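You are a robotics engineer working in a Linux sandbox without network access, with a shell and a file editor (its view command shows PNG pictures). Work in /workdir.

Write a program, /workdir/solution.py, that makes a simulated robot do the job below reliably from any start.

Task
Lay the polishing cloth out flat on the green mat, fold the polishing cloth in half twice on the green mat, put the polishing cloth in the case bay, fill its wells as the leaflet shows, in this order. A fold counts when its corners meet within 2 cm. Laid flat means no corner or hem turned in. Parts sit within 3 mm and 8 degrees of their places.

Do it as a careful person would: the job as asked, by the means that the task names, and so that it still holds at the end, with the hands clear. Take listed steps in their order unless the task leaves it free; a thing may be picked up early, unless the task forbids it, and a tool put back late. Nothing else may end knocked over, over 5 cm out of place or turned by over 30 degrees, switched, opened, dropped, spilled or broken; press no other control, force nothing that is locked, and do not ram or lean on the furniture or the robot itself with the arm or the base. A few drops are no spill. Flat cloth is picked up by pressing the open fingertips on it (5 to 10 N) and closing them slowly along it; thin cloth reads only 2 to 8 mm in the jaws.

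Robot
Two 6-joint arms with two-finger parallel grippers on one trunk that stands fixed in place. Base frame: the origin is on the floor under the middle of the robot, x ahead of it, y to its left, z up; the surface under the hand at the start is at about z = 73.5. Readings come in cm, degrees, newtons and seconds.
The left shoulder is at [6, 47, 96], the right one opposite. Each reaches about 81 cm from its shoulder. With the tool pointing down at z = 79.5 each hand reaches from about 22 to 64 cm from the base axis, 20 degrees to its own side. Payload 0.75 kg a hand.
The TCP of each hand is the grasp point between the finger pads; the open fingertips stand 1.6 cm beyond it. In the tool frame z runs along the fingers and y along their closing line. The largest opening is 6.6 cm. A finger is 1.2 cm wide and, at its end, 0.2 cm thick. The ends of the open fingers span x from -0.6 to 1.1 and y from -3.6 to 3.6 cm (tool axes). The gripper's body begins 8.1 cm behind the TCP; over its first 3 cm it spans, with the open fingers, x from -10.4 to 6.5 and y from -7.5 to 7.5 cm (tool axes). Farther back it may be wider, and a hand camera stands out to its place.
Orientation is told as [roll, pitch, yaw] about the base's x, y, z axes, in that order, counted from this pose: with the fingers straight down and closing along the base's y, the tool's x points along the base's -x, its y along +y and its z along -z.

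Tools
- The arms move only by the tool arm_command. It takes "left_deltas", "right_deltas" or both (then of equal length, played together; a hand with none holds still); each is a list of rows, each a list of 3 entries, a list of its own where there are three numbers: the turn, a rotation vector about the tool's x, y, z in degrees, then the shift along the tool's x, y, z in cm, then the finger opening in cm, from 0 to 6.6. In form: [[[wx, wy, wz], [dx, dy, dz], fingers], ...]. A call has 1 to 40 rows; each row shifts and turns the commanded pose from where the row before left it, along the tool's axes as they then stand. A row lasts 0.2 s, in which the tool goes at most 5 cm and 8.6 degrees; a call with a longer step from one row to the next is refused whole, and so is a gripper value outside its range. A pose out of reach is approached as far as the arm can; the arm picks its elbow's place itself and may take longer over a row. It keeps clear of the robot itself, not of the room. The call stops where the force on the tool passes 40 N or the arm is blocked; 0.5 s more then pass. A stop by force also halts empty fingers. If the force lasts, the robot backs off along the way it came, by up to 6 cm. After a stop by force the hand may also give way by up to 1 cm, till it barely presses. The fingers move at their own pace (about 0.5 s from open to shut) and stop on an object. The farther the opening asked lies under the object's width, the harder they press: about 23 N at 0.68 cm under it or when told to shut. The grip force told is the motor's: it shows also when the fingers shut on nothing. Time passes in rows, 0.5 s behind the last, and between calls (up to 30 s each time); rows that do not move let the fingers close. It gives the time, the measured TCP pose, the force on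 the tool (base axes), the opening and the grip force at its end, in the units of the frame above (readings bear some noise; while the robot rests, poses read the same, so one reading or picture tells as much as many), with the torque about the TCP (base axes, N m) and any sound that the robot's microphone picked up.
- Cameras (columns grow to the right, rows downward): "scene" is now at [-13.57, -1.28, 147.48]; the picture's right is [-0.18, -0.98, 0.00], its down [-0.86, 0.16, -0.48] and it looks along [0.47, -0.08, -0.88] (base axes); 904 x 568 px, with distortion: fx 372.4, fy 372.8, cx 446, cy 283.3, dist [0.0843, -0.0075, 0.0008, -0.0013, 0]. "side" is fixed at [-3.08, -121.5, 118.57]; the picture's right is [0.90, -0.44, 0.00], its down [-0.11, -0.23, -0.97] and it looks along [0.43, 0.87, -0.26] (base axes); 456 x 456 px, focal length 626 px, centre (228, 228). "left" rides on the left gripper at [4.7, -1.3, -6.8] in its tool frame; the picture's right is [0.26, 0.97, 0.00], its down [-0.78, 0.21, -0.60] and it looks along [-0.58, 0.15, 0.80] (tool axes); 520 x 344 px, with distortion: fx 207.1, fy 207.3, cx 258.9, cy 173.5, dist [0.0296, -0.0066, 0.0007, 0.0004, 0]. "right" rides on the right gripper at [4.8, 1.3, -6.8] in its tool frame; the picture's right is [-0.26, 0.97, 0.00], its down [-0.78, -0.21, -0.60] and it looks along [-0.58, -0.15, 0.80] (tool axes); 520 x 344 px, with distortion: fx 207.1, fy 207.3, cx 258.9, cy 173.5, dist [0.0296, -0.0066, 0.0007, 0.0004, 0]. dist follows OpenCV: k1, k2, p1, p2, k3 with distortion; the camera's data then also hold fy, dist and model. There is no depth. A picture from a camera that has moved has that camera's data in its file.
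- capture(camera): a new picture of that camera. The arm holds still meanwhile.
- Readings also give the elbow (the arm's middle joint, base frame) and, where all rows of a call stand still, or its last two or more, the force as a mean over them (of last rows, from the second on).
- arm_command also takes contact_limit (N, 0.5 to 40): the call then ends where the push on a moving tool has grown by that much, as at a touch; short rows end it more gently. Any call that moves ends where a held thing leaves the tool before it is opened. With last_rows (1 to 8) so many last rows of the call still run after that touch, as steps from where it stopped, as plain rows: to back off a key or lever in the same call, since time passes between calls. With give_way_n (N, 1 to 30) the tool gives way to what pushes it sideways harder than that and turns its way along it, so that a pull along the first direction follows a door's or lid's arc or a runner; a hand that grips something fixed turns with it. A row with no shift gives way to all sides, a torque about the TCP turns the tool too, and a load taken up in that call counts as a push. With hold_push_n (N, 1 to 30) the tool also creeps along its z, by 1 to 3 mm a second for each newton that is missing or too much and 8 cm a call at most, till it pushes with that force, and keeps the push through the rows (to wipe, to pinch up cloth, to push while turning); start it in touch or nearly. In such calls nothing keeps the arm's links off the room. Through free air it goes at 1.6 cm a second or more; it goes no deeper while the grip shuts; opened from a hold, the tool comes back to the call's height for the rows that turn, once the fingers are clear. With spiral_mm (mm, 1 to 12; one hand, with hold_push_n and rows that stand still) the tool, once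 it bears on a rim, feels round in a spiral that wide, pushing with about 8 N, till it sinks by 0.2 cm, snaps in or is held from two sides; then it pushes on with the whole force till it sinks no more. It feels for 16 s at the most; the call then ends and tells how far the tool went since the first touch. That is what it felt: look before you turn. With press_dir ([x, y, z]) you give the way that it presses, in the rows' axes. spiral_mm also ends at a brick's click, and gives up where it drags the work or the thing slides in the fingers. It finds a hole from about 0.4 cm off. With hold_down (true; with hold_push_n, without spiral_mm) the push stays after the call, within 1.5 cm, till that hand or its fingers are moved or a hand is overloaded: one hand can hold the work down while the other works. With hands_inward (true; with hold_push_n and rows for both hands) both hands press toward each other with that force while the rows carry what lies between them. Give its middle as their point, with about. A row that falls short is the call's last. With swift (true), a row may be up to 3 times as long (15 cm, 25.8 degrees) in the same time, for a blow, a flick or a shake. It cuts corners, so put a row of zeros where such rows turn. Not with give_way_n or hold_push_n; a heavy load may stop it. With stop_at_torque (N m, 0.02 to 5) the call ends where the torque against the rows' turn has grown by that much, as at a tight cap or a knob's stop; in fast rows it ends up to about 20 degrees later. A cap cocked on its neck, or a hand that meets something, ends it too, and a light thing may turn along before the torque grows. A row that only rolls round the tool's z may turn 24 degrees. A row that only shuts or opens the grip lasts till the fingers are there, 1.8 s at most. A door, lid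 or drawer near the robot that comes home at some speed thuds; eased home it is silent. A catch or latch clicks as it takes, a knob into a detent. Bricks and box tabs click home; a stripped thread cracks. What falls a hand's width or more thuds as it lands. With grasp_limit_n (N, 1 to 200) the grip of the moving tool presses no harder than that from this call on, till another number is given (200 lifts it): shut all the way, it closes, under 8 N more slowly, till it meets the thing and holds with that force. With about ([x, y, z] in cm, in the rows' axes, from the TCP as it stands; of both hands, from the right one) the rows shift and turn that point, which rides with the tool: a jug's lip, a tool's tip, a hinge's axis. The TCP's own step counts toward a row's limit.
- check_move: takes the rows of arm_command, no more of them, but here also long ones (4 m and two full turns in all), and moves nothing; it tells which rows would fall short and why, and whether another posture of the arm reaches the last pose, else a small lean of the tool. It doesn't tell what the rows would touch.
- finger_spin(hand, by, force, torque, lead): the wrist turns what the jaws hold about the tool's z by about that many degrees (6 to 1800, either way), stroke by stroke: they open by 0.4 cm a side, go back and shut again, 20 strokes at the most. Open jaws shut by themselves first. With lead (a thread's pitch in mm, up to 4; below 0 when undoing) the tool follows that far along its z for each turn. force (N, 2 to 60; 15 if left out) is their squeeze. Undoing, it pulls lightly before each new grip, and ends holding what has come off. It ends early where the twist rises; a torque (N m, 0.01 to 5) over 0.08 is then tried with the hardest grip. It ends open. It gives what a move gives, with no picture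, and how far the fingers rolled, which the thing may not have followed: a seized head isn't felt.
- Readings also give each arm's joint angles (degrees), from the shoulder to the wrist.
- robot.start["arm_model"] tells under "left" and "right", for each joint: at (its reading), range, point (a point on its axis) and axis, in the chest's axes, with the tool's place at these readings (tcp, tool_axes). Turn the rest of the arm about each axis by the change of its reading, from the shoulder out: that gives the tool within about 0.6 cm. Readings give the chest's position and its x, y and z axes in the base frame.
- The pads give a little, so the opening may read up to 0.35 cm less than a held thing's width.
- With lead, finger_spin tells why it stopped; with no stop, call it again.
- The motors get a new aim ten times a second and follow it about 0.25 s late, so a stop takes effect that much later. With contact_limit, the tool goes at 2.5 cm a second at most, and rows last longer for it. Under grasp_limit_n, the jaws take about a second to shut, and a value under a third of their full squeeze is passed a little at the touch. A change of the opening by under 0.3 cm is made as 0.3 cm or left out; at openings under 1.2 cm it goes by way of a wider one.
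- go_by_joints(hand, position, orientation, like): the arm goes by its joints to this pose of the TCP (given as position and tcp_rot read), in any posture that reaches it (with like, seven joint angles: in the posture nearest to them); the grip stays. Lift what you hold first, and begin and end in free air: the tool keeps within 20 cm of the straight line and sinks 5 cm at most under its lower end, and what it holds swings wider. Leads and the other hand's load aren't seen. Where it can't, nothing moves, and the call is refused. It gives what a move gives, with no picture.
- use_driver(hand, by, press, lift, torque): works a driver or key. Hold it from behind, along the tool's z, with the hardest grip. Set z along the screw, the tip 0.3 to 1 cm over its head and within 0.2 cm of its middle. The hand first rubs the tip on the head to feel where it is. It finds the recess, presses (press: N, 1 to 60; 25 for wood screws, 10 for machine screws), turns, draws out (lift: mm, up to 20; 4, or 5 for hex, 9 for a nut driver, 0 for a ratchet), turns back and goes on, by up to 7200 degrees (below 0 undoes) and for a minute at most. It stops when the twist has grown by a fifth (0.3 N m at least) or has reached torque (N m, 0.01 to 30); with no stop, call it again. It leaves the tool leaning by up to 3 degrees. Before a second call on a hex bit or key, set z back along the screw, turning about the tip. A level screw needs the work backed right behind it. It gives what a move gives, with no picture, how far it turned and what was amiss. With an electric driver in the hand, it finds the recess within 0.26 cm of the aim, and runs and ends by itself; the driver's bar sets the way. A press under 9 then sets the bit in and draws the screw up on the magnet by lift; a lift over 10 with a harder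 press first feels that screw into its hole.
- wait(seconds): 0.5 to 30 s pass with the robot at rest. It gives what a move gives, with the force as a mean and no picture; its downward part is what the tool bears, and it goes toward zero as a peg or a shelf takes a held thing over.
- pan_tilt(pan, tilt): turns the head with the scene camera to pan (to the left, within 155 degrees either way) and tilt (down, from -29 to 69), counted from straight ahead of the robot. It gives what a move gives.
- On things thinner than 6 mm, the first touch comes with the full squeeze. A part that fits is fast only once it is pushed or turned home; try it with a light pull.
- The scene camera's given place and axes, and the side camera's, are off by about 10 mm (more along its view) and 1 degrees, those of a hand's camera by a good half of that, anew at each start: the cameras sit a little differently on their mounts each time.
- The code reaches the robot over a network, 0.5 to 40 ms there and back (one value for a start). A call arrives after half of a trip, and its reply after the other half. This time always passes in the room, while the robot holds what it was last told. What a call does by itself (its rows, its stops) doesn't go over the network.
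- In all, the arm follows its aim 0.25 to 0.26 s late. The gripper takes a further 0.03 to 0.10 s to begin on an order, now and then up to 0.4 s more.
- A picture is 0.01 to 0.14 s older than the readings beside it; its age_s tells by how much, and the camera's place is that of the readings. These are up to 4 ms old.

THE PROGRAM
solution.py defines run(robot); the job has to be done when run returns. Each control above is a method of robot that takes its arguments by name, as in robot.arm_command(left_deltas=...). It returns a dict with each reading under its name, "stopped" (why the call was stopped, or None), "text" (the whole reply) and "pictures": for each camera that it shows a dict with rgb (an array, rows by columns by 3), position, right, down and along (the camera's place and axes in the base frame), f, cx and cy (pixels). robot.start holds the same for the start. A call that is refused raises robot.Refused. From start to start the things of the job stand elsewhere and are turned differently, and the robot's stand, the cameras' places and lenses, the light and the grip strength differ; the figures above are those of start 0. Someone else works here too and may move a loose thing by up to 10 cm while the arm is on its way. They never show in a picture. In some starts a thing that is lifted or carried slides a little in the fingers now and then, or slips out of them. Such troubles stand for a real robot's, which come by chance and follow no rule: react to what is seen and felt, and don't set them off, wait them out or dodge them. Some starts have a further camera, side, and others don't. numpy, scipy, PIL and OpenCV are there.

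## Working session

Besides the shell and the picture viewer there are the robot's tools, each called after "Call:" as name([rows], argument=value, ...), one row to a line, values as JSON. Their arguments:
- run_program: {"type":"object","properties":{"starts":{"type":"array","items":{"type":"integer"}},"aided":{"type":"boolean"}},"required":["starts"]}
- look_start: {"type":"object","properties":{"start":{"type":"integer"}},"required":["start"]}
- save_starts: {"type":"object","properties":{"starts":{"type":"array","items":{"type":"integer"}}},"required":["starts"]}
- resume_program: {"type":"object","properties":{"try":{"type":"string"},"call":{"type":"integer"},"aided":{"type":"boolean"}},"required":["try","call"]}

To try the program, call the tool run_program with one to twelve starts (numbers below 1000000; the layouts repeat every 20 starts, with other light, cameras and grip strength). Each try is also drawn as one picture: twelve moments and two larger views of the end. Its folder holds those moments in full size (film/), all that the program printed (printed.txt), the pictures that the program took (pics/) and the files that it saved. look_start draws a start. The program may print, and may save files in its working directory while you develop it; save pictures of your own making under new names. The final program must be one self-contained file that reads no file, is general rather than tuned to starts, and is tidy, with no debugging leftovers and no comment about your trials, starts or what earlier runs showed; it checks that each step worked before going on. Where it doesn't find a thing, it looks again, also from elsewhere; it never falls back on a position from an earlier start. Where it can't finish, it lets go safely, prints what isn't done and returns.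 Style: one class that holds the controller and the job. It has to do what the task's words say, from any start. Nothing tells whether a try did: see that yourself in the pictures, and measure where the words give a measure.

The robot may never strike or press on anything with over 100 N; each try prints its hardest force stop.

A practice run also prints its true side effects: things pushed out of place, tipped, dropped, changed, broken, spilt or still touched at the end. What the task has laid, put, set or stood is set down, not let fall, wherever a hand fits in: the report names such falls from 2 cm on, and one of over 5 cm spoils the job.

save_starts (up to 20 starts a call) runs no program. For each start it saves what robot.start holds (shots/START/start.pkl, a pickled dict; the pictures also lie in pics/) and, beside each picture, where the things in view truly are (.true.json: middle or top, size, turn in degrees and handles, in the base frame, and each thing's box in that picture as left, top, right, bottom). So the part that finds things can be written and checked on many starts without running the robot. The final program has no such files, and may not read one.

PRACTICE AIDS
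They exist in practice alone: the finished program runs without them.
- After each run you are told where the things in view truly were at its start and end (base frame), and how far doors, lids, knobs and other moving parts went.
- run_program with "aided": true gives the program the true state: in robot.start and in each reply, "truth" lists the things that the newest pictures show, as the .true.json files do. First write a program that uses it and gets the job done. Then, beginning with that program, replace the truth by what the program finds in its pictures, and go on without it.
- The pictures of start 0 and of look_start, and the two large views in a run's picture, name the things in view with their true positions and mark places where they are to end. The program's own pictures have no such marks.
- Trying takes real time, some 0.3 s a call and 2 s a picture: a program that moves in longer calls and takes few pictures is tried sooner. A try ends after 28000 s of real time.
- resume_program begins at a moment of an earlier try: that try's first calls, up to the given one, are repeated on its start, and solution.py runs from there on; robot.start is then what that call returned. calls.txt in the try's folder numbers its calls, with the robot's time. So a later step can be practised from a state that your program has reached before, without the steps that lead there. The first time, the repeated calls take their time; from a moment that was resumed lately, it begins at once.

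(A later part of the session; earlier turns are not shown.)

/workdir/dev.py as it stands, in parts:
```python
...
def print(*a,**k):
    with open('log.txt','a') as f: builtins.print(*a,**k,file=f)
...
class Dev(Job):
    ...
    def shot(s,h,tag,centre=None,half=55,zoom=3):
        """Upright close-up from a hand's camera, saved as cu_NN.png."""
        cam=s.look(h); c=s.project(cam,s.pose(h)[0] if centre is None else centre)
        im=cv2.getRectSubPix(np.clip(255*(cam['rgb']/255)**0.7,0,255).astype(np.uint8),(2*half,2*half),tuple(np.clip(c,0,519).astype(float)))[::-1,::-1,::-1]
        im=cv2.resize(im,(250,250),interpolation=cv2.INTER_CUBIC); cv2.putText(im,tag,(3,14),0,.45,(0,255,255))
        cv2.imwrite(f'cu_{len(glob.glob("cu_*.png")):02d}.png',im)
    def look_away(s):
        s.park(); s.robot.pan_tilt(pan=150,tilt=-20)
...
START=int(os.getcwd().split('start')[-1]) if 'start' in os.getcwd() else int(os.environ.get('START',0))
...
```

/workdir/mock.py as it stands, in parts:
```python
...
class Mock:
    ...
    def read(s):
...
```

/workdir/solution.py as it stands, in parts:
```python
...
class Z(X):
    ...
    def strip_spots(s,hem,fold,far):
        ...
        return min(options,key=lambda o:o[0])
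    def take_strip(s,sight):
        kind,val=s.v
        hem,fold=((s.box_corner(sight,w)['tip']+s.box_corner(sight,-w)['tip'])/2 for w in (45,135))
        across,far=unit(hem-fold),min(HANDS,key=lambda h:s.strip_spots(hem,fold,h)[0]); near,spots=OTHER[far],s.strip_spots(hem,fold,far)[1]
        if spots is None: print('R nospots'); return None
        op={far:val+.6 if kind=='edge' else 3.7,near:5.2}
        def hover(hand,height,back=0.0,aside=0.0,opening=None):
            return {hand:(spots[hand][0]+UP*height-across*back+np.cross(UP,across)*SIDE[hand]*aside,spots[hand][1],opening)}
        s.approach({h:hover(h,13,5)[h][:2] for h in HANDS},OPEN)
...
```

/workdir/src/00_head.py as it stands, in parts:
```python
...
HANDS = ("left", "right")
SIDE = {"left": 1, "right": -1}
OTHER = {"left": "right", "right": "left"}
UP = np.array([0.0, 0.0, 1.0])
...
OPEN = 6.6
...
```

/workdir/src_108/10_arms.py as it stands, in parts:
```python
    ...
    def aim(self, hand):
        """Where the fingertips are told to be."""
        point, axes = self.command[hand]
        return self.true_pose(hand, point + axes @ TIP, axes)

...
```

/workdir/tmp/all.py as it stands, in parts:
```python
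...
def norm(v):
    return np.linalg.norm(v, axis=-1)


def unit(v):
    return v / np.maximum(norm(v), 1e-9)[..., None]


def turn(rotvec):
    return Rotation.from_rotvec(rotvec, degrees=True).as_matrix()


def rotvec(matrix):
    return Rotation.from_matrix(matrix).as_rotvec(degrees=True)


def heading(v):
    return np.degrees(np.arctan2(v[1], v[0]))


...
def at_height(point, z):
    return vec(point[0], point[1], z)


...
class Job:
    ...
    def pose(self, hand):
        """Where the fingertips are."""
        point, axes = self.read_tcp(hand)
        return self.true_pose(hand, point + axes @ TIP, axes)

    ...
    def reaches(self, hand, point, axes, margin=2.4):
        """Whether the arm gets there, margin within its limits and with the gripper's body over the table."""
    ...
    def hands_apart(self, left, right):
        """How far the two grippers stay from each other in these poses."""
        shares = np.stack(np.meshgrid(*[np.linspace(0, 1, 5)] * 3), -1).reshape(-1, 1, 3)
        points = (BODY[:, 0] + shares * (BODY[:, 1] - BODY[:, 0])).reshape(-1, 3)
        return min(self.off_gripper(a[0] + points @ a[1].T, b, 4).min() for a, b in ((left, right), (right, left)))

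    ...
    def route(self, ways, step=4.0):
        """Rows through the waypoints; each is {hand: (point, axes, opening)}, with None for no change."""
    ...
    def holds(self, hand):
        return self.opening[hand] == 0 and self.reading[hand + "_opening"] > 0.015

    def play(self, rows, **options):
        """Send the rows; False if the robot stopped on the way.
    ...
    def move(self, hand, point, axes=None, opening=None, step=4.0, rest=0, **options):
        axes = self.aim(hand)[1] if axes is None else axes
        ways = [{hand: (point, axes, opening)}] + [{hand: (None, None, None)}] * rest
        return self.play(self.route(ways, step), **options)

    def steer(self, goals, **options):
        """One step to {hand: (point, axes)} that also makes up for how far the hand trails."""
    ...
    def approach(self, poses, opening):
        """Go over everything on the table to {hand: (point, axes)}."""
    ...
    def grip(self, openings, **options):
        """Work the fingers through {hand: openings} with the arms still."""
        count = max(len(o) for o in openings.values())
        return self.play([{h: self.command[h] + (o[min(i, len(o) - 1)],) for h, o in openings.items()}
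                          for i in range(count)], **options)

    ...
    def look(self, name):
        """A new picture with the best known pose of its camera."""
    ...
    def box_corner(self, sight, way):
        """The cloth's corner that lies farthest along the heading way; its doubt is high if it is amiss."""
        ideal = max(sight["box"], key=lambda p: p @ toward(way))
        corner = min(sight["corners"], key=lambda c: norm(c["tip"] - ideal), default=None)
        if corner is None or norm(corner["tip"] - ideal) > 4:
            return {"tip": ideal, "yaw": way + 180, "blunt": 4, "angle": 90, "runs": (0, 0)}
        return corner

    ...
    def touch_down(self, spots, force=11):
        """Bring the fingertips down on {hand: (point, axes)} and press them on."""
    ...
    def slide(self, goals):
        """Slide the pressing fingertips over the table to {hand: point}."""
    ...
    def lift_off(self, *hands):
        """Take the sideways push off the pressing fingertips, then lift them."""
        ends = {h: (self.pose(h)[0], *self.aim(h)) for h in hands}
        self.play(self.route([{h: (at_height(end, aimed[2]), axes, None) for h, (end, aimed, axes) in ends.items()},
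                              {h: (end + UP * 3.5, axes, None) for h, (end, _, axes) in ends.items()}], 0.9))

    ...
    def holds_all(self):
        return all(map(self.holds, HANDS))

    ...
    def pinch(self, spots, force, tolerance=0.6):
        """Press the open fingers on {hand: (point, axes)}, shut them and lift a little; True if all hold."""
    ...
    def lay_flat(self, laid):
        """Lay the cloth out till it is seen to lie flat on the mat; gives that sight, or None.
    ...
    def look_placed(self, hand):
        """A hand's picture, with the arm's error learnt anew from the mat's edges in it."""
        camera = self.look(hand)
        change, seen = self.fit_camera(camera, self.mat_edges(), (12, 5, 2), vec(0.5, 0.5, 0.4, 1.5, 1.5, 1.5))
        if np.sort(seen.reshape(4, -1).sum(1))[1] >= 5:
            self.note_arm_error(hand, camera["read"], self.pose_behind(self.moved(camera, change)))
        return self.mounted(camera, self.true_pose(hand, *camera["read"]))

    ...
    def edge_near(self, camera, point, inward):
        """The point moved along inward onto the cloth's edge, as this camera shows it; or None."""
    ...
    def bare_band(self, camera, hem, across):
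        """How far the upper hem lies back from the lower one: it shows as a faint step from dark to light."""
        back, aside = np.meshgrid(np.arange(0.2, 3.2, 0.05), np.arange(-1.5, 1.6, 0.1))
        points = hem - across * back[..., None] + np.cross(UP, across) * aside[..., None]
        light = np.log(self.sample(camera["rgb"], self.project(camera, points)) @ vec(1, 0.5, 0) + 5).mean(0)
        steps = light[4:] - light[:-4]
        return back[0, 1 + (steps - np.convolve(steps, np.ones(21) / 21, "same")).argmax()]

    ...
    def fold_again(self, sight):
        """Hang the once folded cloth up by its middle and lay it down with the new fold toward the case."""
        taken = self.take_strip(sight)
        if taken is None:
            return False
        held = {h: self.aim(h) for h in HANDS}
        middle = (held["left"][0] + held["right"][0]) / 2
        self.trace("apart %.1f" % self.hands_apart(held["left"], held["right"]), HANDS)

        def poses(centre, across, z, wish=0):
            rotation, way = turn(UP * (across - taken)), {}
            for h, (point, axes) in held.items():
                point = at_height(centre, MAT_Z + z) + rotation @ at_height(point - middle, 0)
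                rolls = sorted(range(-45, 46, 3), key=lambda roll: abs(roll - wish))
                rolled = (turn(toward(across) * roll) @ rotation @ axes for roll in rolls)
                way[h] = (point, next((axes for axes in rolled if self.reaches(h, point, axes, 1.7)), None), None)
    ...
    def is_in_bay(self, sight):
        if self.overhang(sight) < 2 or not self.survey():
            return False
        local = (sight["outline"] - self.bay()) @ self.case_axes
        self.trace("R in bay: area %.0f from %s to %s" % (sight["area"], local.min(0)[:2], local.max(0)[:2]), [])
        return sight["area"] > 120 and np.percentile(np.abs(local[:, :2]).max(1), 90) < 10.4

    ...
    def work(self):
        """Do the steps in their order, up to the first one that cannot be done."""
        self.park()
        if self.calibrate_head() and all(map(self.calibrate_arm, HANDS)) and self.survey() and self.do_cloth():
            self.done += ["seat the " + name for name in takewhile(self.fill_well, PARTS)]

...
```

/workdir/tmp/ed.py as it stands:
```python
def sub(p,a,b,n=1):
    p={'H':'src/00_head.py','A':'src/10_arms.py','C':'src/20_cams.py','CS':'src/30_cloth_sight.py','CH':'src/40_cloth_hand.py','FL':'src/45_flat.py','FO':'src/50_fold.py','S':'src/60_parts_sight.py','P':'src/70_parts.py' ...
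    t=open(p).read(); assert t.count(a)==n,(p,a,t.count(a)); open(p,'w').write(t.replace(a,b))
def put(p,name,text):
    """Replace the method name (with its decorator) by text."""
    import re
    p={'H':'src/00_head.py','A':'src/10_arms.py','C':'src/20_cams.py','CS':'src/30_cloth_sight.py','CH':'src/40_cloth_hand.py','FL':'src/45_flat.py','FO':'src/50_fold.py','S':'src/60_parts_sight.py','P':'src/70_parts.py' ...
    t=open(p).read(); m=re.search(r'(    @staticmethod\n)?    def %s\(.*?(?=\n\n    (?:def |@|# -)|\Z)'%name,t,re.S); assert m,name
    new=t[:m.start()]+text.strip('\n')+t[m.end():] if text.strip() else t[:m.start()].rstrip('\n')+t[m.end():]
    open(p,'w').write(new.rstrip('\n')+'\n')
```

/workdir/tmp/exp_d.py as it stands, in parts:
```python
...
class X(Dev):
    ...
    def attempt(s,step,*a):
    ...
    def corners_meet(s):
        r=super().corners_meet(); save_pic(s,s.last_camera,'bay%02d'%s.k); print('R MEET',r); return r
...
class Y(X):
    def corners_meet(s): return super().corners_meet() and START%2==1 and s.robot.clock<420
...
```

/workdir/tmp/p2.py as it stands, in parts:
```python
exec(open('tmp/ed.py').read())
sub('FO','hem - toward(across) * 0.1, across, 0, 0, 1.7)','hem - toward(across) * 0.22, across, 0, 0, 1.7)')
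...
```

View /workdir/tmp/m.png

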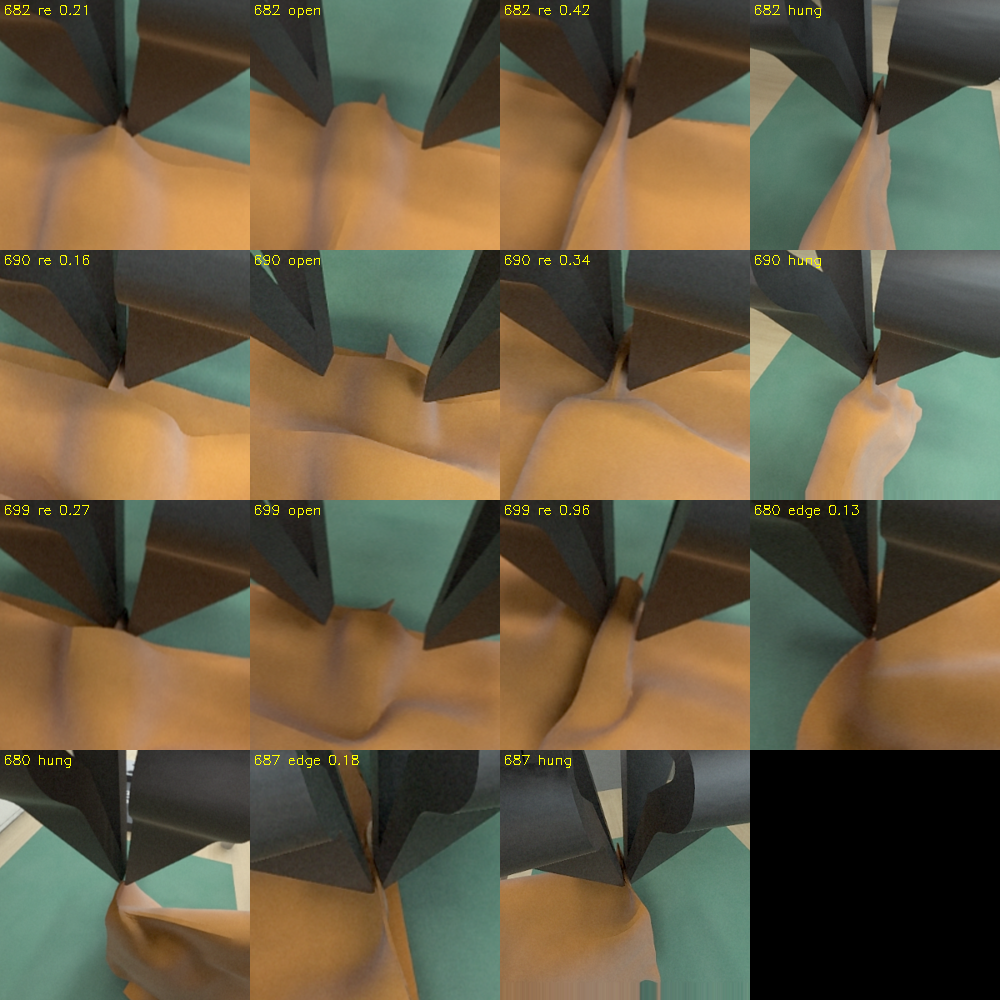

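```bash
cd /workdir; cat > tmp/p3.py <<'EOF'
exec(open('tmp/ed.py').read())
put('FO','take_strip','''
    def grip_pleat(self, hand, point, axes, across):
        """Let go of a raised pleat and take it anew at point, just over the mat, which gets all its layers.

        The other hand holds the pleat's other end meanwhile, and leans away as far as this one needs.
        """
        other, (held, turned) = OTHER[hand], self.aim(OTHER[hand])
        options = (turn(across * roll * SIDE[hand]) @ turn(np.cross(across, UP) * lean) @ turned for lean, roll in
                   sorted(product(range(0, 21, 4), range(0, 37, 6)), key=lambda option: option[0] + 1.5 * option[1]))
        away = next((option for option in options if self.reaches(other, held, option, 1.5)
                     and min(self.hands_apart((held, option), (point + UP * z, axes)) for z in (0, 4)) > 1.5), None)
        if away is None:
            return False
        start = at_height(self.aim(hand)[0], point[2])
        self.play(self.route([{other: (held, away, None), hand: (start + UP * 1.2, axes, None)}], 1))
        self.grip({hand: [1.5, 3, 4, 4]})
        self.play(self.route([{hand: (p + UP * 4, axes, None)} for p in (start, point, point)], 1.5))
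        self.peek("open")
        for height in (3, 2.2, 1.4, 0.9, 0.5, 0.45):
            self.steer({hand: (point + UP * height, axes)})
        self.trace("pleat off %s away %.0f" % (self.pose(hand)[0] - point, norm(rotvec(away @ turned.T))), HANDS)
        self.grip({hand: [0, 0]})
        self.move(hand, point + UP * 2.6, axes, step=0.8, rest=1)
        self.trace("pinch", HANDS)
        self.peek("regrip")
        return self.holds_all()

    def take_strip(self, sight):
        """Take the once folded cloth across its middle; gives (that middle, the heading from fold to hems), or None.

        A pinch takes one layer only, so the upper hem is first stroked back to bare the lower one. Pinching that
        raises both layers into a pleat.
        """
        hem, fold = ((self.box_corner(sight, way)["tip"] + self.box_corner(sight, -way)["tip"]) / 2 for way in (45, 135))
        across, far = unit(hem - fold), min(HANDS, key=lambda h: self.strip_spots(hem, fold, h)[0])
        hem, fold = (point + np.cross(UP, across) * shift for point, shift in ((hem, 0.3), (fold, 0.55)))
        near, spots = OTHER[far], self.strip_spots(hem, fold, far)[1]
        if spots is None:
            return None
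        openings = {far: 4, near: 5.2}

        def hover(hand, height, back=0.0, aside=0.0, opening=None):
            point = spots[hand][0] + UP * height - across * back + np.cross(UP, across) * SIDE[hand] * aside
            return {hand: (point, spots[hand][1], opening)}

        self.approach({h: hover(h, 13, 5)[h][:2] for h in HANDS}, OPEN)
        for h in HANDS:
            self.look_placed(h)
        self.trace("far %s scene %s %s" % (far, hem - self.mat, fold - self.mat), [])
        bare = 0
        for _ in range(3):
            self.play(self.route([{**hover(far, 4, bare + 1.3, 0, 4.6), **hover(near, 7, 3, 11, openings[near])}], 3))
            self.touch_down({far: hover(far, 0, bare + 1.3)[far][:2]})
            self.slide({far: self.pose(far)[0] - across * (1.75 - bare * 0.7)})
            self.lift_off(far)
            self.play(self.route([hover(far, 4, opening=openings[far])] * 3, 3))
            camera = self.look(far)
            hem = self.edge_near(camera, hem, across)
            if hem is None:
                return None
            bare = self.bare_band(camera, hem, across)
            self.trace("R bare %.2f" % bare, [])
            if bare > 0.85:
                break
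        self.play(self.route([hover(near, 4)] * 3, 3))
        fold = self.edge_near(self.look(near), fold, across)
        if fold is None:
            return None
        spots = self.strip_spots(hem, fold, far)[1] or spots
        self.trace("hem %s fold %s width %.2f" % (hem - self.mat, fold - self.mat, (hem - fold) @ across), [])
        if not self.pinch(spots, 14, 0.2):
            again = {h: spot for h, spot in spots.items() if not self.holds(h)}
            self.play(self.route([{h: (point + UP * 4, axes, openings[h]) for h, (point, axes) in again.items()}] * 3, 3))
            for h, (point, axes) in again.items():
                edge = self.edge_near(self.look(h), hem if h == far else fold, across)
                if edge is not None:
                    again[h] = (at_height(edge + across * (-0.35 if h == far else 0.75), point[2]), axes)
            if not self.pinch(again, 15, 0.2):
                return None
        if not self.grip_pleat(far, spots[far][0] - across * np.clip(bare + 1.4, 2.8, 3.6), spots[far][1], across):
            return None
        return self.aim(near)[0] + across * 6.9, heading(across)
''')
sub('FO','''        taken = self.take_strip(sight)
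        if taken is None:
            return False
        held = {h: self.aim(h) for h in HANDS}
        middle = (held["left"][0] + held["right"][0]) / 2
''','''        ridge = self.take_strip(sight)
        if ridge is None:
            return False
        (middle, taken), held = ridge, {h: self.aim(h) for h in HANDS}
''')
EOF
python3 tmp/p3.py
cat > tmp/exp_g.py <<'EOF'
exec(open('/workdir/tmp/exp_d.py').read().split('class Y')[0])
class Z(X):
    LIMIT=215
    def trace(s,tag,hands):
        if tag=='pinch' and getattr(s,'inF2',0): print('R p',*['%.2f'%s.reading[h+'_opening'] for h in hands])
        super().trace(tag,hands)
    def grip_pleat(s,hand,*a): s.far=hand; return super().grip_pleat(hand,*a)
    def peek(s,tag):
        if tag in('open','regrip','hung'): s.shot(s.far,'%d %s %.2f'%(START,tag,s.reading[s.far+'_opening']),half=100)
    def do_cloth(s):
        sight=s.lay_flat(0); s.LIMIT=1e9; s.fold_heading=-90; sight=s.attempt(s.fold_once,sight); s.inF2=1
        if 425<sight['area']<460: sight=s.attempt(s.fold_again,sight)
        s.inF2=0
        if 205<sight['area']<250: sight=s.attempt(s.stow_cloth,sight,2.0); s.is_in_bay(sight) and s.corners_meet()
        return False
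def run(robot):
    s=Dev(robot); s.__class__=Z
    try: s.work()
    except Timeout: print('R timeout')
    except Exception: print(traceback.format_exc())
    finally: s.held=None; s.look_away()
EOF
cp tmp/exp_g.py solution.py; START=680 python3 mock.py 107_start606 3,4,4,4,5,5; grep '^R\|pleat\|apart' tmp/mock/log.txt | cut -c1-250;  START=680 python3 mock.py 109_start661 7,8,8,8,9; grep '^R\|pleat\|apart' tmp/mock/log.txt | cut -c1-250; ls runs/107_start605 | grep snap | tr '\n' ' '; grep '^R' runs/107_start605/log.txt | grep 'flat\|fold'
```

```text
126 calls; 45 lines
no traceback
R flat@3 a865 lnrf [29.5 29.3 28.9 29.5] diag [41.2 41.7] z [0.1 0.1 0.2 0.7] top 0.8 over 0.0 #0
R fold_once True 0.20/0.20 a445 [15.3 30.3]  @31 #1
R p 0.20 0.20
[110] pleat off [ 0.   -0.    0.45] away 4 t=98 | l at [-4.   0.6  0.5] lag [-0.   0.7 -0.3] yaw 1 lean 0 F [0, 0, 0] op 4.0 gf 0 | r at [-15.1   1.1   3.9] lag [-0.1 -0.7 -0.9] yaw 1 lean 30 F [0, 0, 0] op 0.2 gf 0
R p 0.20 0.20
[113] apart 2.2 t=100 | l at [-4.  -0.1  3. ] lag [-0.   0.7 -0.3] yaw 1 lean 1 F [0, 0, 0] op 0.2 gf 0 | r at [-15.1   1.1   3.9] lag [-0.1 -0.7 -0.9] yaw 1 lean 30 F [0, 0, 0] op 0.2 gf 0
R fold_again True 0.20/0.20 a445 [15.3 30.3]  @109 #2
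265 calls; 77 lines
no traceback
R pull
R A@77/26.9
R B@113/27.4
R A@142/26.9
R B@173/26.7
R A@203/26.9
R B@241/27.4
R timeout
snap_00.pkl snap_01.pkl snap_02.pkl snap_03.pkl snap_04.pkl snap_05.pkl snap_06.pkl snap_07.pkl snap_08.pkl snap_09.pkl snap_10.pkl snap_11.pkl snap_12.pkl snap_13.pkl snap_14.pkl snap_15.pkl snap_16.pkl snap_17.pkl R flat@303 a855 lnrf [29.5 29.5 28.5 28.9] diag [41.5 40.8] z [0.1 0.1 0.1 0.5] top 1.2 over -0.9 #6
R fold_once True 0.29/0.21 a443 [15.1 30.5]  @342 #7
R fold_again True 0.26/0.23 a214 [15.5 15.9] SP 4.59 @395 #8
R unfold-square 0.31 @464
```

```bash
cd /workdir && ls && cat tmp/exp_g.py && wc -l src/*.py
```

```text
__pycache__
base.py
cm.py
cu.py
dev.py
dv.py
exp.py
fing.py
hm.py
hp.py
ident.py
kin.py
lg.py
lg2.sh
mock.py
mont.py
pdata.py
pics
plan1.py
rs.sh
runs
shots
solution.py
sq.py
src
src_079
src_086
src_090
src_093
src_095
src_096
src_102
src_103
src_104
src_105
src_106
src_106b
src_107
src_108
start0
tm.py
tmp
tw.py
v.sh
vis.py
vv.sh
vw.py
vw2.py
exec(open('/workdir/tmp/exp_d.py').read().split('class Y')[0])
class Z(X):
    LIMIT=215
    def trace(s,tag,hands):
        if tag=='pinch' and getattr(s,'inF2',0): print('R p',*['%.2f'%s.reading[h+'_opening'] for h in hands])
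        super().trace(tag,hands)
    def grip_pleat(s,hand,*a): s.far=hand; return super().grip_pleat(hand,*a)
    def peek(s,tag):
        if tag in('open','regrip','hung'): s.shot(s.far,'%d %s %.2f'%(START,tag,s.reading[s.far+'_opening']),half=100)
    def do_cloth(s):
        sight=s.lay_flat(0); s.LIMIT=1e9; s.fold_heading=-90; sight=s.attempt(s.fold_once,sight); s.inF2=1
        if 425<sight['area']<460: sight=s.attempt(s.fold_again,sight)
        s.inF2=0
        if 205<sight['area']<250: sight=s.attempt(s.stow_cloth,sight,2.0); s.is_in_bay(sight) and s.corners_meet()
        return False
def run(robot):
    s=Dev(robot); s.__class__=Z
    try: s.work()
    except Timeout: print('R timeout')
    except Exception: print(traceback.format_exc())
    finally: s.held=None; s.look_away()
   175 src/00_head.py
   279 src/10_arms.py
   244 src/20_cams.py
   140 src/30_cloth_sight.py
   199 src/40_cloth_hand.py
   351 src/45_flat.py
   337 src/50_fold.py
   316 src/60_parts_sight.py
   184 src/70_parts.py
   108 src/90_job.py
  2333 total
```

```bash
cd /workdir && cat src/50_fold.py src/90_job.py
```

```text
    # --------------------------------------------------------------- folding

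    def level_spot(self, hand, point, yaw, least=0, skew=0, margin=2.4):
        """A pose on the mat with level fingertips, or None.

        It leans along its yaw as the reach needs, and turns up to skew away from the shoulder where that helps.
        """
        options = []
        for change in np.arange(0, skew + 1, 10):
            turned = yaw + change * np.sign(wrap(self.bearing(hand, point) - yaw))
            for lean in range(least, 43, 2):
                spot = at_height(point, MAT_Z + 0.1 + 0.49 * np.sin(np.radians(lean))), tool_axes(turned, lean)
                if self.reaches(hand, spot[0] - UP * 1.2, spot[1], margin):
                    if self.clearance(*spot, 4.8) > 0.6:
                        options.append((lean + change, spot))
                    break
        return min(options, key=lambda option: option[0])[1] if options else None

    def look_placed(self, hand):
        """A hand's picture, with the arm's error learnt anew from the mat's edges in it."""
        camera = self.look(hand)
        change, seen = self.fit_camera(camera, self.mat_edges(), (12, 5, 2), vec(0.5, 0.5, 0.4, 1.5, 1.5, 1.5))
        if np.sort(seen.reshape(4, -1).sum(1))[1] >= 5:
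            self.note_arm_error(hand, camera["read"], self.pose_behind(self.moved(camera, change)))
        return self.mounted(camera, self.true_pose(hand, *camera["read"]))

    def edge_middle(self, camera, middle, inward):
        """The middle of a full-length edge of the cloth, as this camera shows it near middle; or None.

        What the edge lacks of its length lies in waves, most of them in its far half.
        """
        outline = self.cloth_outline(camera)
        if outline is None:
            return None
        along = np.cross(UP, inward)
        along *= np.sign(along[0])
        u, v = ((outline[0][outline[1]] - middle) @ axis for axis in (along, inward))
        near = v[(abs(u) < 3) & (abs(v) < 3)]
        if len(near) < 8:
            return None
        v = v - np.median(near)
        ends = [u[(abs(u - end * CLOTH / 2) < 3) & (v > 1.2) & (v < 4.5)] for end in (1, -1)]
        if min(len(end) for end in ends) < 6:
            return None
        far, close = (np.median(end) for end in ends)
        self.trace("edge %.2f" % (far - close), [])
        slack = max(0, CLOTH + 0.2 - (far - close))
        return middle + along * ((far + close) / 2 + slack * 0.3) + inward * np.median(near)

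    def ridge_stations(self, centre, across, span, height, least=0):
        """Both hands facing each other on a ridge that runs from right to left with the heading across."""
        return {h: self.held_station(h, at_height(centre + toward(across) * SIDE[h] * span / 2, MAT_Z + height),
                                     across + 90 + 90 * SIDE[h], least) for h in HANDS}

    def edge_near(self, camera, point, inward):
        """The point moved along inward onto the cloth's edge, as this camera shows it; or None."""
        outline = self.cloth_outline(camera, point)
        if outline is None:
            return None
        u, v = ((outline[0][outline[1]] - point) @ axis for axis in (np.cross(UP, inward), inward))
        near = v[(abs(u) < 3) & (abs(v) < 2.5)]
        return point + inward * np.median(near) if len(near) >= 8 else None

    def bare_band(self, camera, hem, across):
        """How far the upper hem lies back from the lower one: it shows as a faint step from dark to light."""
        back, aside = np.meshgrid(np.arange(0.2, 3.2, 0.05), np.arange(-1.5, 1.6, 0.1))
        points = hem - across * back[..., None] + np.cross(UP, across) * aside[..., None]
        light = np.log(self.sample(camera["rgb"], self.project(camera, points)) @ vec(1, 0.5, 0) + 5).mean(0)
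        steps = light[4:] - light[:-4]
        return back[0, 1 + (steps - np.convolve(steps, np.ones(21) / 21, "same")).argmax()]

    def ridge_path(self, end, across, span, way, least):
        """The stations that hang a doubled cloth up by its ridge, swing it out and lay it, the ridge at end."""
        return [self.ridge_stations(end - toward(way) * back, across, span, height, least)
                for back, height in ((13, 17), (19, 15.5), (11, 8.3), (5, 3.5), (0, 1.2))]

    def strip_spots(self, hem, fold, far):
        """Where to take the once folded cloth, with the hand far on the lower hem and the other one near the fold.

        Gives (effort, {hand: spot}); the effort is endless where the hands do not get there together.
        """
        across, near = heading(hem - fold), OTHER[far]
        first = self.level_spot(far, hem - toward(across) * 0.22, across, 0, 0, 1.7)
        options = [(np.inf, None)]
        for skew in (0, 10, 20, 30, 45) if first else ():
            for least in range(18, 43, 4):
                second = self.level_spot(near, fold + toward(across) * 0.62, across - SIDE[near] * skew, least, 0, 1.7)
                apart = self.hands_apart(first, second) if second else 0
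                if apart > 2:
                    effort = lean_of(first[1]) + skew + lean_of(second[1]) / 2 + 12 * max(0, 3 - apart) + 8 * (far == "right")
                    options.append((effort, {far: first, near: second}))
        return min(options, key=lambda option: option[0])

    def take_sides(self, sight):
        """Pinch the flat cloth at the middles of its side hems; True if both hold."""
        middles = {h: (self.box_corner(sight, 45 * SIDE[h])["tip"] + self.box_corner(sight, 135 * SIDE[h])["tip"]) / 2
                   for h in HANDS}
        inward = {h: unit(middles[OTHER[h]] - middles[h]) for h in HANDS}
        for force in (15, 17):
            self.approach({h: (p + UP * 14, self.leaning(h, p + UP * 14, heading(inward[h]))) for h, p in middles.items()}, OPEN)
            spots = {}
            for h in middles:
                middle = self.edge_middle(self.look_placed(h), middles[h], inward[h])
                middle = middles[h] if middle is None else middle
                spots[h] = self.level_spot(h, middle + inward[h] * 1.2, heading(inward[h]) - 13, 0, 30)
                self.grip_turn[h] = 0
            if None in spots.values():
                return False
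            self.approach({h: (point + UP * 4, axes) for h, (point, axes) in spots.items()}, 4.8)
            if self.pinch(spots, force):
                return True
            middles = {h: middles[h] for h in HANDS if not self.holds(h)}
        return False

    def fold_once(self, sight):
        """Lift the flat cloth by the middles of its side hems and lay it down doubled; True if it was laid."""
        if not self.take_sides(sight):
            return False
        left, right = (self.pose(h)[0] for h in HANDS)
        span, centre, across = self.hand_gap(), (left + right) / 2, left - right

        def path(end, span):
            stations = self.ridge_path(end, 90, span, 180, 20)
            return stations[:-1] + [self.ridge_stations(end, 90, span, 1.0)]

        def cost(end):
            effort = min(self.strip_spots(end + vec(13.8, 0, 0), end - vec(1.4, 0, 0), h)[0] for h in HANDS)
            off = abs(end[1] - self.mat[1])
            return min(effort, 200) + off + max(0, off - 3) * 8 + 40 * max(0, 1 - self.room_along(path(end, span + 0.5)))

        end = min((vec(max(self.mat[0] - 16.6, 32), self.mat[1] + y, MAT_Z) for y in (-3.6, -3, -2, -1, 0, 1, 2, 3, 3.6)), key=cost)
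        self.trace("strip at %s cost %.0f" % (end - self.mat, cost(end)), [])
        if not self.carry([self.ridge_stations(centre, heading(across), span, z) for z in (8, 17)] + path(end, span)[:1], 1.7):
            return False
        span = self.draw_taut(lambda span: path(end, span)[0], span, span + 6, 1.9)
        if not (self.holds_all() and self.carry(path(end, span)[1:], 3.5)):
            return False
        self.trace("laid", HANDS)
        self.let_go(*HANDS)
        return True

    def grip_pleat(self, hand, point, axes, across):
        """Let go of a raised pleat and take it anew at point, just over the mat, which gets all its layers.

        The other hand holds the pleat's other end meanwhile, and leans away as far as this one needs.
        """
        other, (held, turned) = OTHER[hand], self.aim(OTHER[hand])
        options = (turn(across * roll * SIDE[hand]) @ turn(np.cross(across, UP) * lean) @ turned for lean, roll in
                   sorted(product(range(0, 21, 4), range(0, 37, 6)), key=lambda option: option[0] + 1.5 * option[1]))
        away = next((option for option in options if self.reaches(other, held, option, 1.5)
                     and min(self.hands_apart((held, option), (point + UP * z, axes)) for z in (0, 4)) > 1.5), None)
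        if away is None:
            return False
        start = at_height(self.aim(hand)[0], point[2])
        self.play(self.route([{other: (held, away, None), hand: (start + UP * 1.2, axes, None)}], 1))
        self.grip({hand: [1.5, 3, 4, 4]})
        self.play(self.route([{hand: (p + UP * 4, axes, None)} for p in (start, point, point)], 1.5))
        self.peek("open")
        for height in (3, 2.2, 1.4, 0.9, 0.5, 0.45):
            self.steer({hand: (point + UP * height, axes)})
        self.trace("pleat off %s away %.0f" % (self.pose(hand)[0] - point, norm(rotvec(away @ turned.T))), HANDS)
        self.grip({hand: [0, 0]})
        self.move(hand, point + UP * 2.6, axes, step=0.8, rest=1)
        self.trace("pinch", HANDS)
        self.peek("regrip")
        return self.holds_all()

    def take_strip(self, sight):
        """Take the once folded cloth across its middle; gives (that middle, the heading from fold to hems), or None.

        A pinch takes one layer only, so the upper hem is first stroked back to bare the lower one. Pinching that
        raises both layers into a pleat.
        """
        hem, fold = ((self.box_corner(sight, way)["tip"] + self.box_corner(sight, -way)["tip"]) / 2 for way in (45, 135))
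        across, far = unit(hem - fold), min(HANDS, key=lambda h: self.strip_spots(hem, fold, h)[0])
        hem, fold = (point + np.cross(UP, across) * shift for point, shift in ((hem, 0.3), (fold, 0.55)))
        near, spots = OTHER[far], self.strip_spots(hem, fold, far)[1]
        if spots is None:
            return None
        openings = {far: 4, near: 5.2}

        def hover(hand, height, back=0.0, aside=0.0, opening=None):
            point = spots[hand][0] + UP * height - across * back + np.cross(UP, across) * SIDE[hand] * aside
            return {hand: (point, spots[hand][1], opening)}

        self.approach({h: hover(h, 13, 5)[h][:2] for h in HANDS}, OPEN)
        for h in HANDS:
            self.look_placed(h)
        self.trace("far %s scene %s %s" % (far, hem - self.mat, fold - self.mat), [])
        bare = 0
        for _ in range(3):
            self.play(self.route([{**hover(far, 4, bare + 1.3, 0, 4.6), **hover(near, 7, 3, 11, openings[near])}], 3))
            self.touch_down({far: hover(far, 0, bare + 1.3)[far][:2]})
            self.slide({far: self.pose(far)[0] - across * (1.75 - bare * 0.7)})
            self.lift_off(far)
            self.play(self.route([hover(far, 4, opening=openings[far])] * 3, 3))
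            camera = self.look(far)
            hem = self.edge_near(camera, hem, across)
            if hem is None:
                return None
            bare = self.bare_band(camera, hem, across)
            self.trace("R bare %.2f" % bare, [])
            if bare > 0.85:
                break
        self.play(self.route([hover(near, 4)] * 3, 3))
        fold = self.edge_near(self.look(near), fold, across)
        if fold is None:
            return None
        spots = self.strip_spots(hem, fold, far)[1] or spots
        self.trace("hem %s fold %s width %.2f" % (hem - self.mat, fold - self.mat, (hem - fold) @ across), [])
        if not self.pinch(spots, 14, 0.2):
            again = {h: spot for h, spot in spots.items() if not self.holds(h)}
            self.play(self.route([{h: (point + UP * 4, axes, openings[h]) for h, (point, axes) in again.items()}] * 3, 3))
            for h, (point, axes) in again.items():
                edge = self.edge_near(self.look(h), hem if h == far else fold, across)
                if edge is not None:
                    again[h] = (at_height(edge + across * (-0.35 if h == far else 0.75), point[2]), axes)
            if not self.pinch(again, 15, 0.2):
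                return None
        if not self.grip_pleat(far, spots[far][0] - across * np.clip(bare + 1.4, 2.8, 3.6), spots[far][1], across):
            return None
        return self.aim(near)[0] + across * 6.9, heading(across)

    def fold_again(self, sight):
        """Hang the once folded cloth up by its middle and lay it down with the new fold toward the case."""
        ridge = self.take_strip(sight)
        if ridge is None:
            return False
        (middle, taken), held = ridge, {h: self.aim(h) for h in HANDS}
        self.trace("apart %.1f" % self.hands_apart(held["left"], held["right"]), HANDS)

        def poses(centre, across, z, wish=0):
            rotation, way = turn(UP * (across - taken)), {}
            for h, (point, axes) in held.items():
                point = at_height(centre, MAT_Z + z) + rotation @ at_height(point - middle, 0)
                rolls = sorted(range(-45, 46, 3), key=lambda roll: abs(roll - wish))
                rolled = (turn(toward(across) * roll) @ rotation @ axes for roll in rolls)
                way[h] = (point, next((axes for axes in rolled if self.reaches(h, point, axes, 1.7)), None), None)
            return way

        def possible(ways):
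            return all(all(way[h][1] is not None for h in HANDS) and self.hands_apart(*(way[h][:2] for h in HANDS)) > 1
                       for way in ways)

        def path(end, across):
            return [poses(end + toward(across + 90) * back, across, z, ROLL * share)
                    for back, z, share in ((13, 18.5, 0), (18, 16.5, 0), (10.5, 8.3, 0.5), (5, 3.5, 1), (0, 1.4, 1))]

        def cost(place):
            end, across = place
            square = np.array([end + toward(across) * side + toward(across + 90) * back for side in (-8, 8) for back in (-0.5, 15.2)])
            if np.abs((square - self.mat) @ self.mat_axes)[:, :2].max() > MAT / 2 - 0.2:
                return np.inf
            last = poses(end, across, 1.4, ROLL)
            if not possible([last]) or self.level_spot("right", end + toward(across + 90) * 1.5, across, 0, 10) is None:
                return np.inf
            room = min(self.clearance(*last[h][:2], 3) for h in HANDS)
            rolls = [rotvec(last[h][1] @ (turn(UP * (across - taken)) @ held[h][1]).T) @ toward(across) for h in HANDS]
            self.rolls = rolls
            return (abs(across) / 5 + (ROLL - min(rolls)) / 6
                    - (end - self.mat) @ vec(0.4, 0.1, 0) + 40 * max(0, 1 - room))

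        places = [(self.on_mat(x, y), across) for x in np.arange(-9, 1, 1.5) for y in range(-14, 3, 2) for across in (-15, 0, 15, 30, 45)]
        place = next((place for place in sorted(places, key=cost) if cost(place) < np.inf and possible(path(*place))), None)
        if place is None:
            return False
        ways, hung = path(*place), poses(middle, taken, 17.5)
        self.trace("R square at %s %d cost %.0f rolls %s" % (place[0] - self.mat, place[1], cost(place), np.round(self.rolls)), [])
        if not self.play(self.route([poses(middle, taken, 8), hung], 1.5)):
            return False
        self.across = taken
        self.peek('hung')
        if not (self.play(self.route(ways[:1], 2)) and self.holds_all() and self.play(self.route(ways[1:], 3))):
            return False
        for _ in range(2):
            self.steer({h: ways[-1][h][:2] for h in HANDS})
        self.across = place[1]
        self.trace("laid", HANDS)
        self.peek('laid')
        self.let_go(*HANDS, opening=1.4, away=toward(place[1] - 90) * 2.3 + UP * 0.8)
        self.fold_heading = place[1] - 90
        return True

    def take_fold(self, sight, bite):
        """Pinch the folded cloth bite deep at the middle of its last fold; gives (that middle, inward), or None.

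        A pinch that misses the inner layer has only pulled at the top one, which is then stroked back.
        """
        ends = [self.box_corner(sight, self.fold_heading + way)["tip"] for way in (45, -45)]
        middle, yaw = (ends[0] + ends[1]) / 2, heading(ends[0] - ends[1])
        inward = toward(yaw + 90)
        spot = self.level_spot("right", middle + inward * 0.7, yaw, 0, 10)
        if spot is None:
            return None
        self.approach({"right": (middle + UP * 7, spot[1])}, OPEN)
        middle = self.edge_near(self.look_placed("right"), middle, inward)
        spot = None if middle is None else self.level_spot("right", middle + inward * (bite - 0.6) / 2, yaw, 0, 10)
        if spot is None:
            return None
        self.approach({"right": (spot[0] + UP * 4.5, spot[1])}, bite + 0.6)
        if self.pinch({"right": spot}, 15) and self.reading["right_opening"] > 0.26 - 0.04 * self.lenience:
            self.grip_turn["right"] = yaw_of(spot[1]) - heading(inward)
            return middle, inward
        self.put_down()
        for hand in HANDS[::-1]:
            stroke = self.stroke_between(hand, *(at_height(middle + inward * inset, MAT_Z) for inset in (9, 10.4)))
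            if stroke:
                if hand == "left":
                    self.park("right")
                self.stroke({hand: stroke})
                break
        return None

    def stow_cloth(self, sight, bite):
        """Pinch the folded cloth's last fold and draw it over the case's rim into the bay."""
        if not (self.survey() and self.place_by_case()):
            return False
        hand, case_error = "right", self.arm_errors["right"][-1]
        taken = self.take_fold(sight, bite)
        if taken is None:
            return False
        self.arm_errors[hand].append(case_error)
        tail, stations = taken[0] + taken[1] * 11, []
        for x, y, z in ((4.5, 14, 4.5), (3.5, 7, 4.5), (1.8, 0, 4.5), (1.2, -4, 3), (1, -6.8, 2)):
            point = at_height(self.bay() + vec(x, y, 0), MAT_Z + z)
            while self.leaning(hand, point - UP, None) is None or lean_of(self.leaning(hand, point - UP, None)) > 40:
                point = point - toward(self.bearing(hand, point)) * 0.5
            tail = point + unit(at_height(tail - point, 0)) * 11
            stations.append({hand: self.held_station(hand, point, heading(tail - point))})
        if not self.carry(stations, 1.5):
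            return False
        self.steer({hand: (point, self.aim(hand)[1])})
        self.trace("laid", [hand])
        self.let_go(hand, opening=3)
        self.fold_heading = -90
        return True

    # ---------------------------------------------------------------- the job

    def is_strip(self, sight):
        """Whether the once folded cloth has the outline that it has where its corners meet."""
        width, length = sight["sides"]
        return (435 - 7 * self.lenience < sight["area"] < 456 + 4 * self.lenience
                and width < 15.75 + self.lenience / 4 and 29 < length < 31.2)

    def is_square(self, sight):
        """Whether the twice folded cloth lies on the mat with the outline that it has where its corners meet."""
        return (abs(sight["area"] - 227) < 16 + 3 * self.lenience and sight["sides"][1] < 16.2 + self.lenience / 4
                and self.overhang(sight) < 2)

    def is_in_bay(self, sight):
        if self.overhang(sight) < 2 or not self.survey():
            return False
        local = (sight["outline"] - self.bay()) @ self.case_axes
        self.trace("R in bay: area %.0f from %s to %s" % (sight["area"], local.min(0)[:2], local.max(0)[:2]), [])
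        return sight["area"] > 120 and np.percentile(np.abs(local[:, :2]).max(1), 90) < 10.4

    def corners_meet(self):
        """Whether a close look into the bay shows one square corner at the cloth's open end, and no layer set back."""
        point = self.in_case(0, 4, FLOOR_Z + 16)
        axes = self.leaning("right", point, 60)
        if axes is None:
            return False
        self.approach({"right": (point, axes)}, OPEN)
        camera = self.look("right")
        outline = self.cloth_outline(camera, self.bay(), FLOOR_Z + 0.4)
        if outline is None:
            return False
        sight = self.sight_of(outline)
        corner = self.box_corner(sight, 45)
        step = self.layer_step(camera, sight["outline"], 90 + wrap(heading(sight["box"][1] - sight["box"][0]), 90))
        self.trace("R neat? step %.2f angle %.0f blunt %.1f sides %s" % (step, corner["angle"], corner["blunt"], np.round(sight["sides"], 1)), [])
        self.last_camera = camera
        return step < 0.85 and corner["angle"] < 98 and corner["blunt"] < 0.8 and sight["sides"][1] < 16.5

    def attempt(self, step, *arguments):
        """Do one step with the cloth, lay down what is still held and look at the outcome."""
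        step(*arguments)
        self.put_down()
        return self.see_cloth()

    def fold_and_stow(self, sight):
        """Go on from the flat cloth for as long as each step comes out right; gives the last sight of it."""
        self.fold_heading = -90
        sight = self.attempt(self.fold_once, sight)
        if sight and self.is_strip(sight):
            sight = self.attempt(self.fold_again, sight)
        for bite in (2.0, 2.4, 2.8):
            if sight and self.is_square(sight):
                sight = self.attempt(self.stow_cloth, sight, bite)
        return sight

    def do_cloth(self):
        """Lay the cloth flat, fold it twice and stow it; a fold that is amiss is opened and made anew."""
        sight = None
        for count in range(ROUNDS):
            self.lenience = min(count // 2, 3)
            sight = self.lay_flat(self.unfold(sight) if sight else 0)
            self.done = STEPS[:1] if sight else []
            sight = sight and self.fold_and_stow(sight)
            if sight is None:
                return False
            if self.is_in_bay(sight):
                self.done.append(STEPS[2])
                if self.corners_meet():
                    self.done.append(STEPS[1])
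                    break
        return STEPS[2] in self.done

    def fill_well(self, name):
        """Take a part to its well and see that it stands in it; what goes wrong is tried again."""
        home, crooked = None, None
        for _ in range(6):
            if not (self.survey(crooked=crooked) and (name in self.places or self.look_round(name))):
                continue
            home = self.places[name][0] if home is None else home
            try:
                if self.take_part(name) and self.insert_part(name):
                    self.seated.append(name)
                    if not self.stands_crooked(name):
                        return True
                    crooked = self.seated.pop()
            finally:
                if self.held:
                    self.stand_back(name, home)
        return False

    def work(self):
        """Do the steps in their order, up to the first one that cannot be done."""
        self.park()
        if self.calibrate_head() and all(map(self.calibrate_arm, HANDS)) and self.survey() and self.do_cloth():
            self.done += ["seat the " + name for name in takewhile(self.fill_well, PARTS)]

    def run(self):
        """Do the job; however it ends, let go, draw the hands back and tell what is not done."""
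        try:
            self.work()
        except self.robot.Refused as refusal:
            print("The robot refused a call:", refusal)
        finally:
            self.put_down()
            self.park()
            missing = [step for step in STEPS if step not in self.done]
            print("Not done: " + "; ".join(missing) if missing else "All steps are done.")
```

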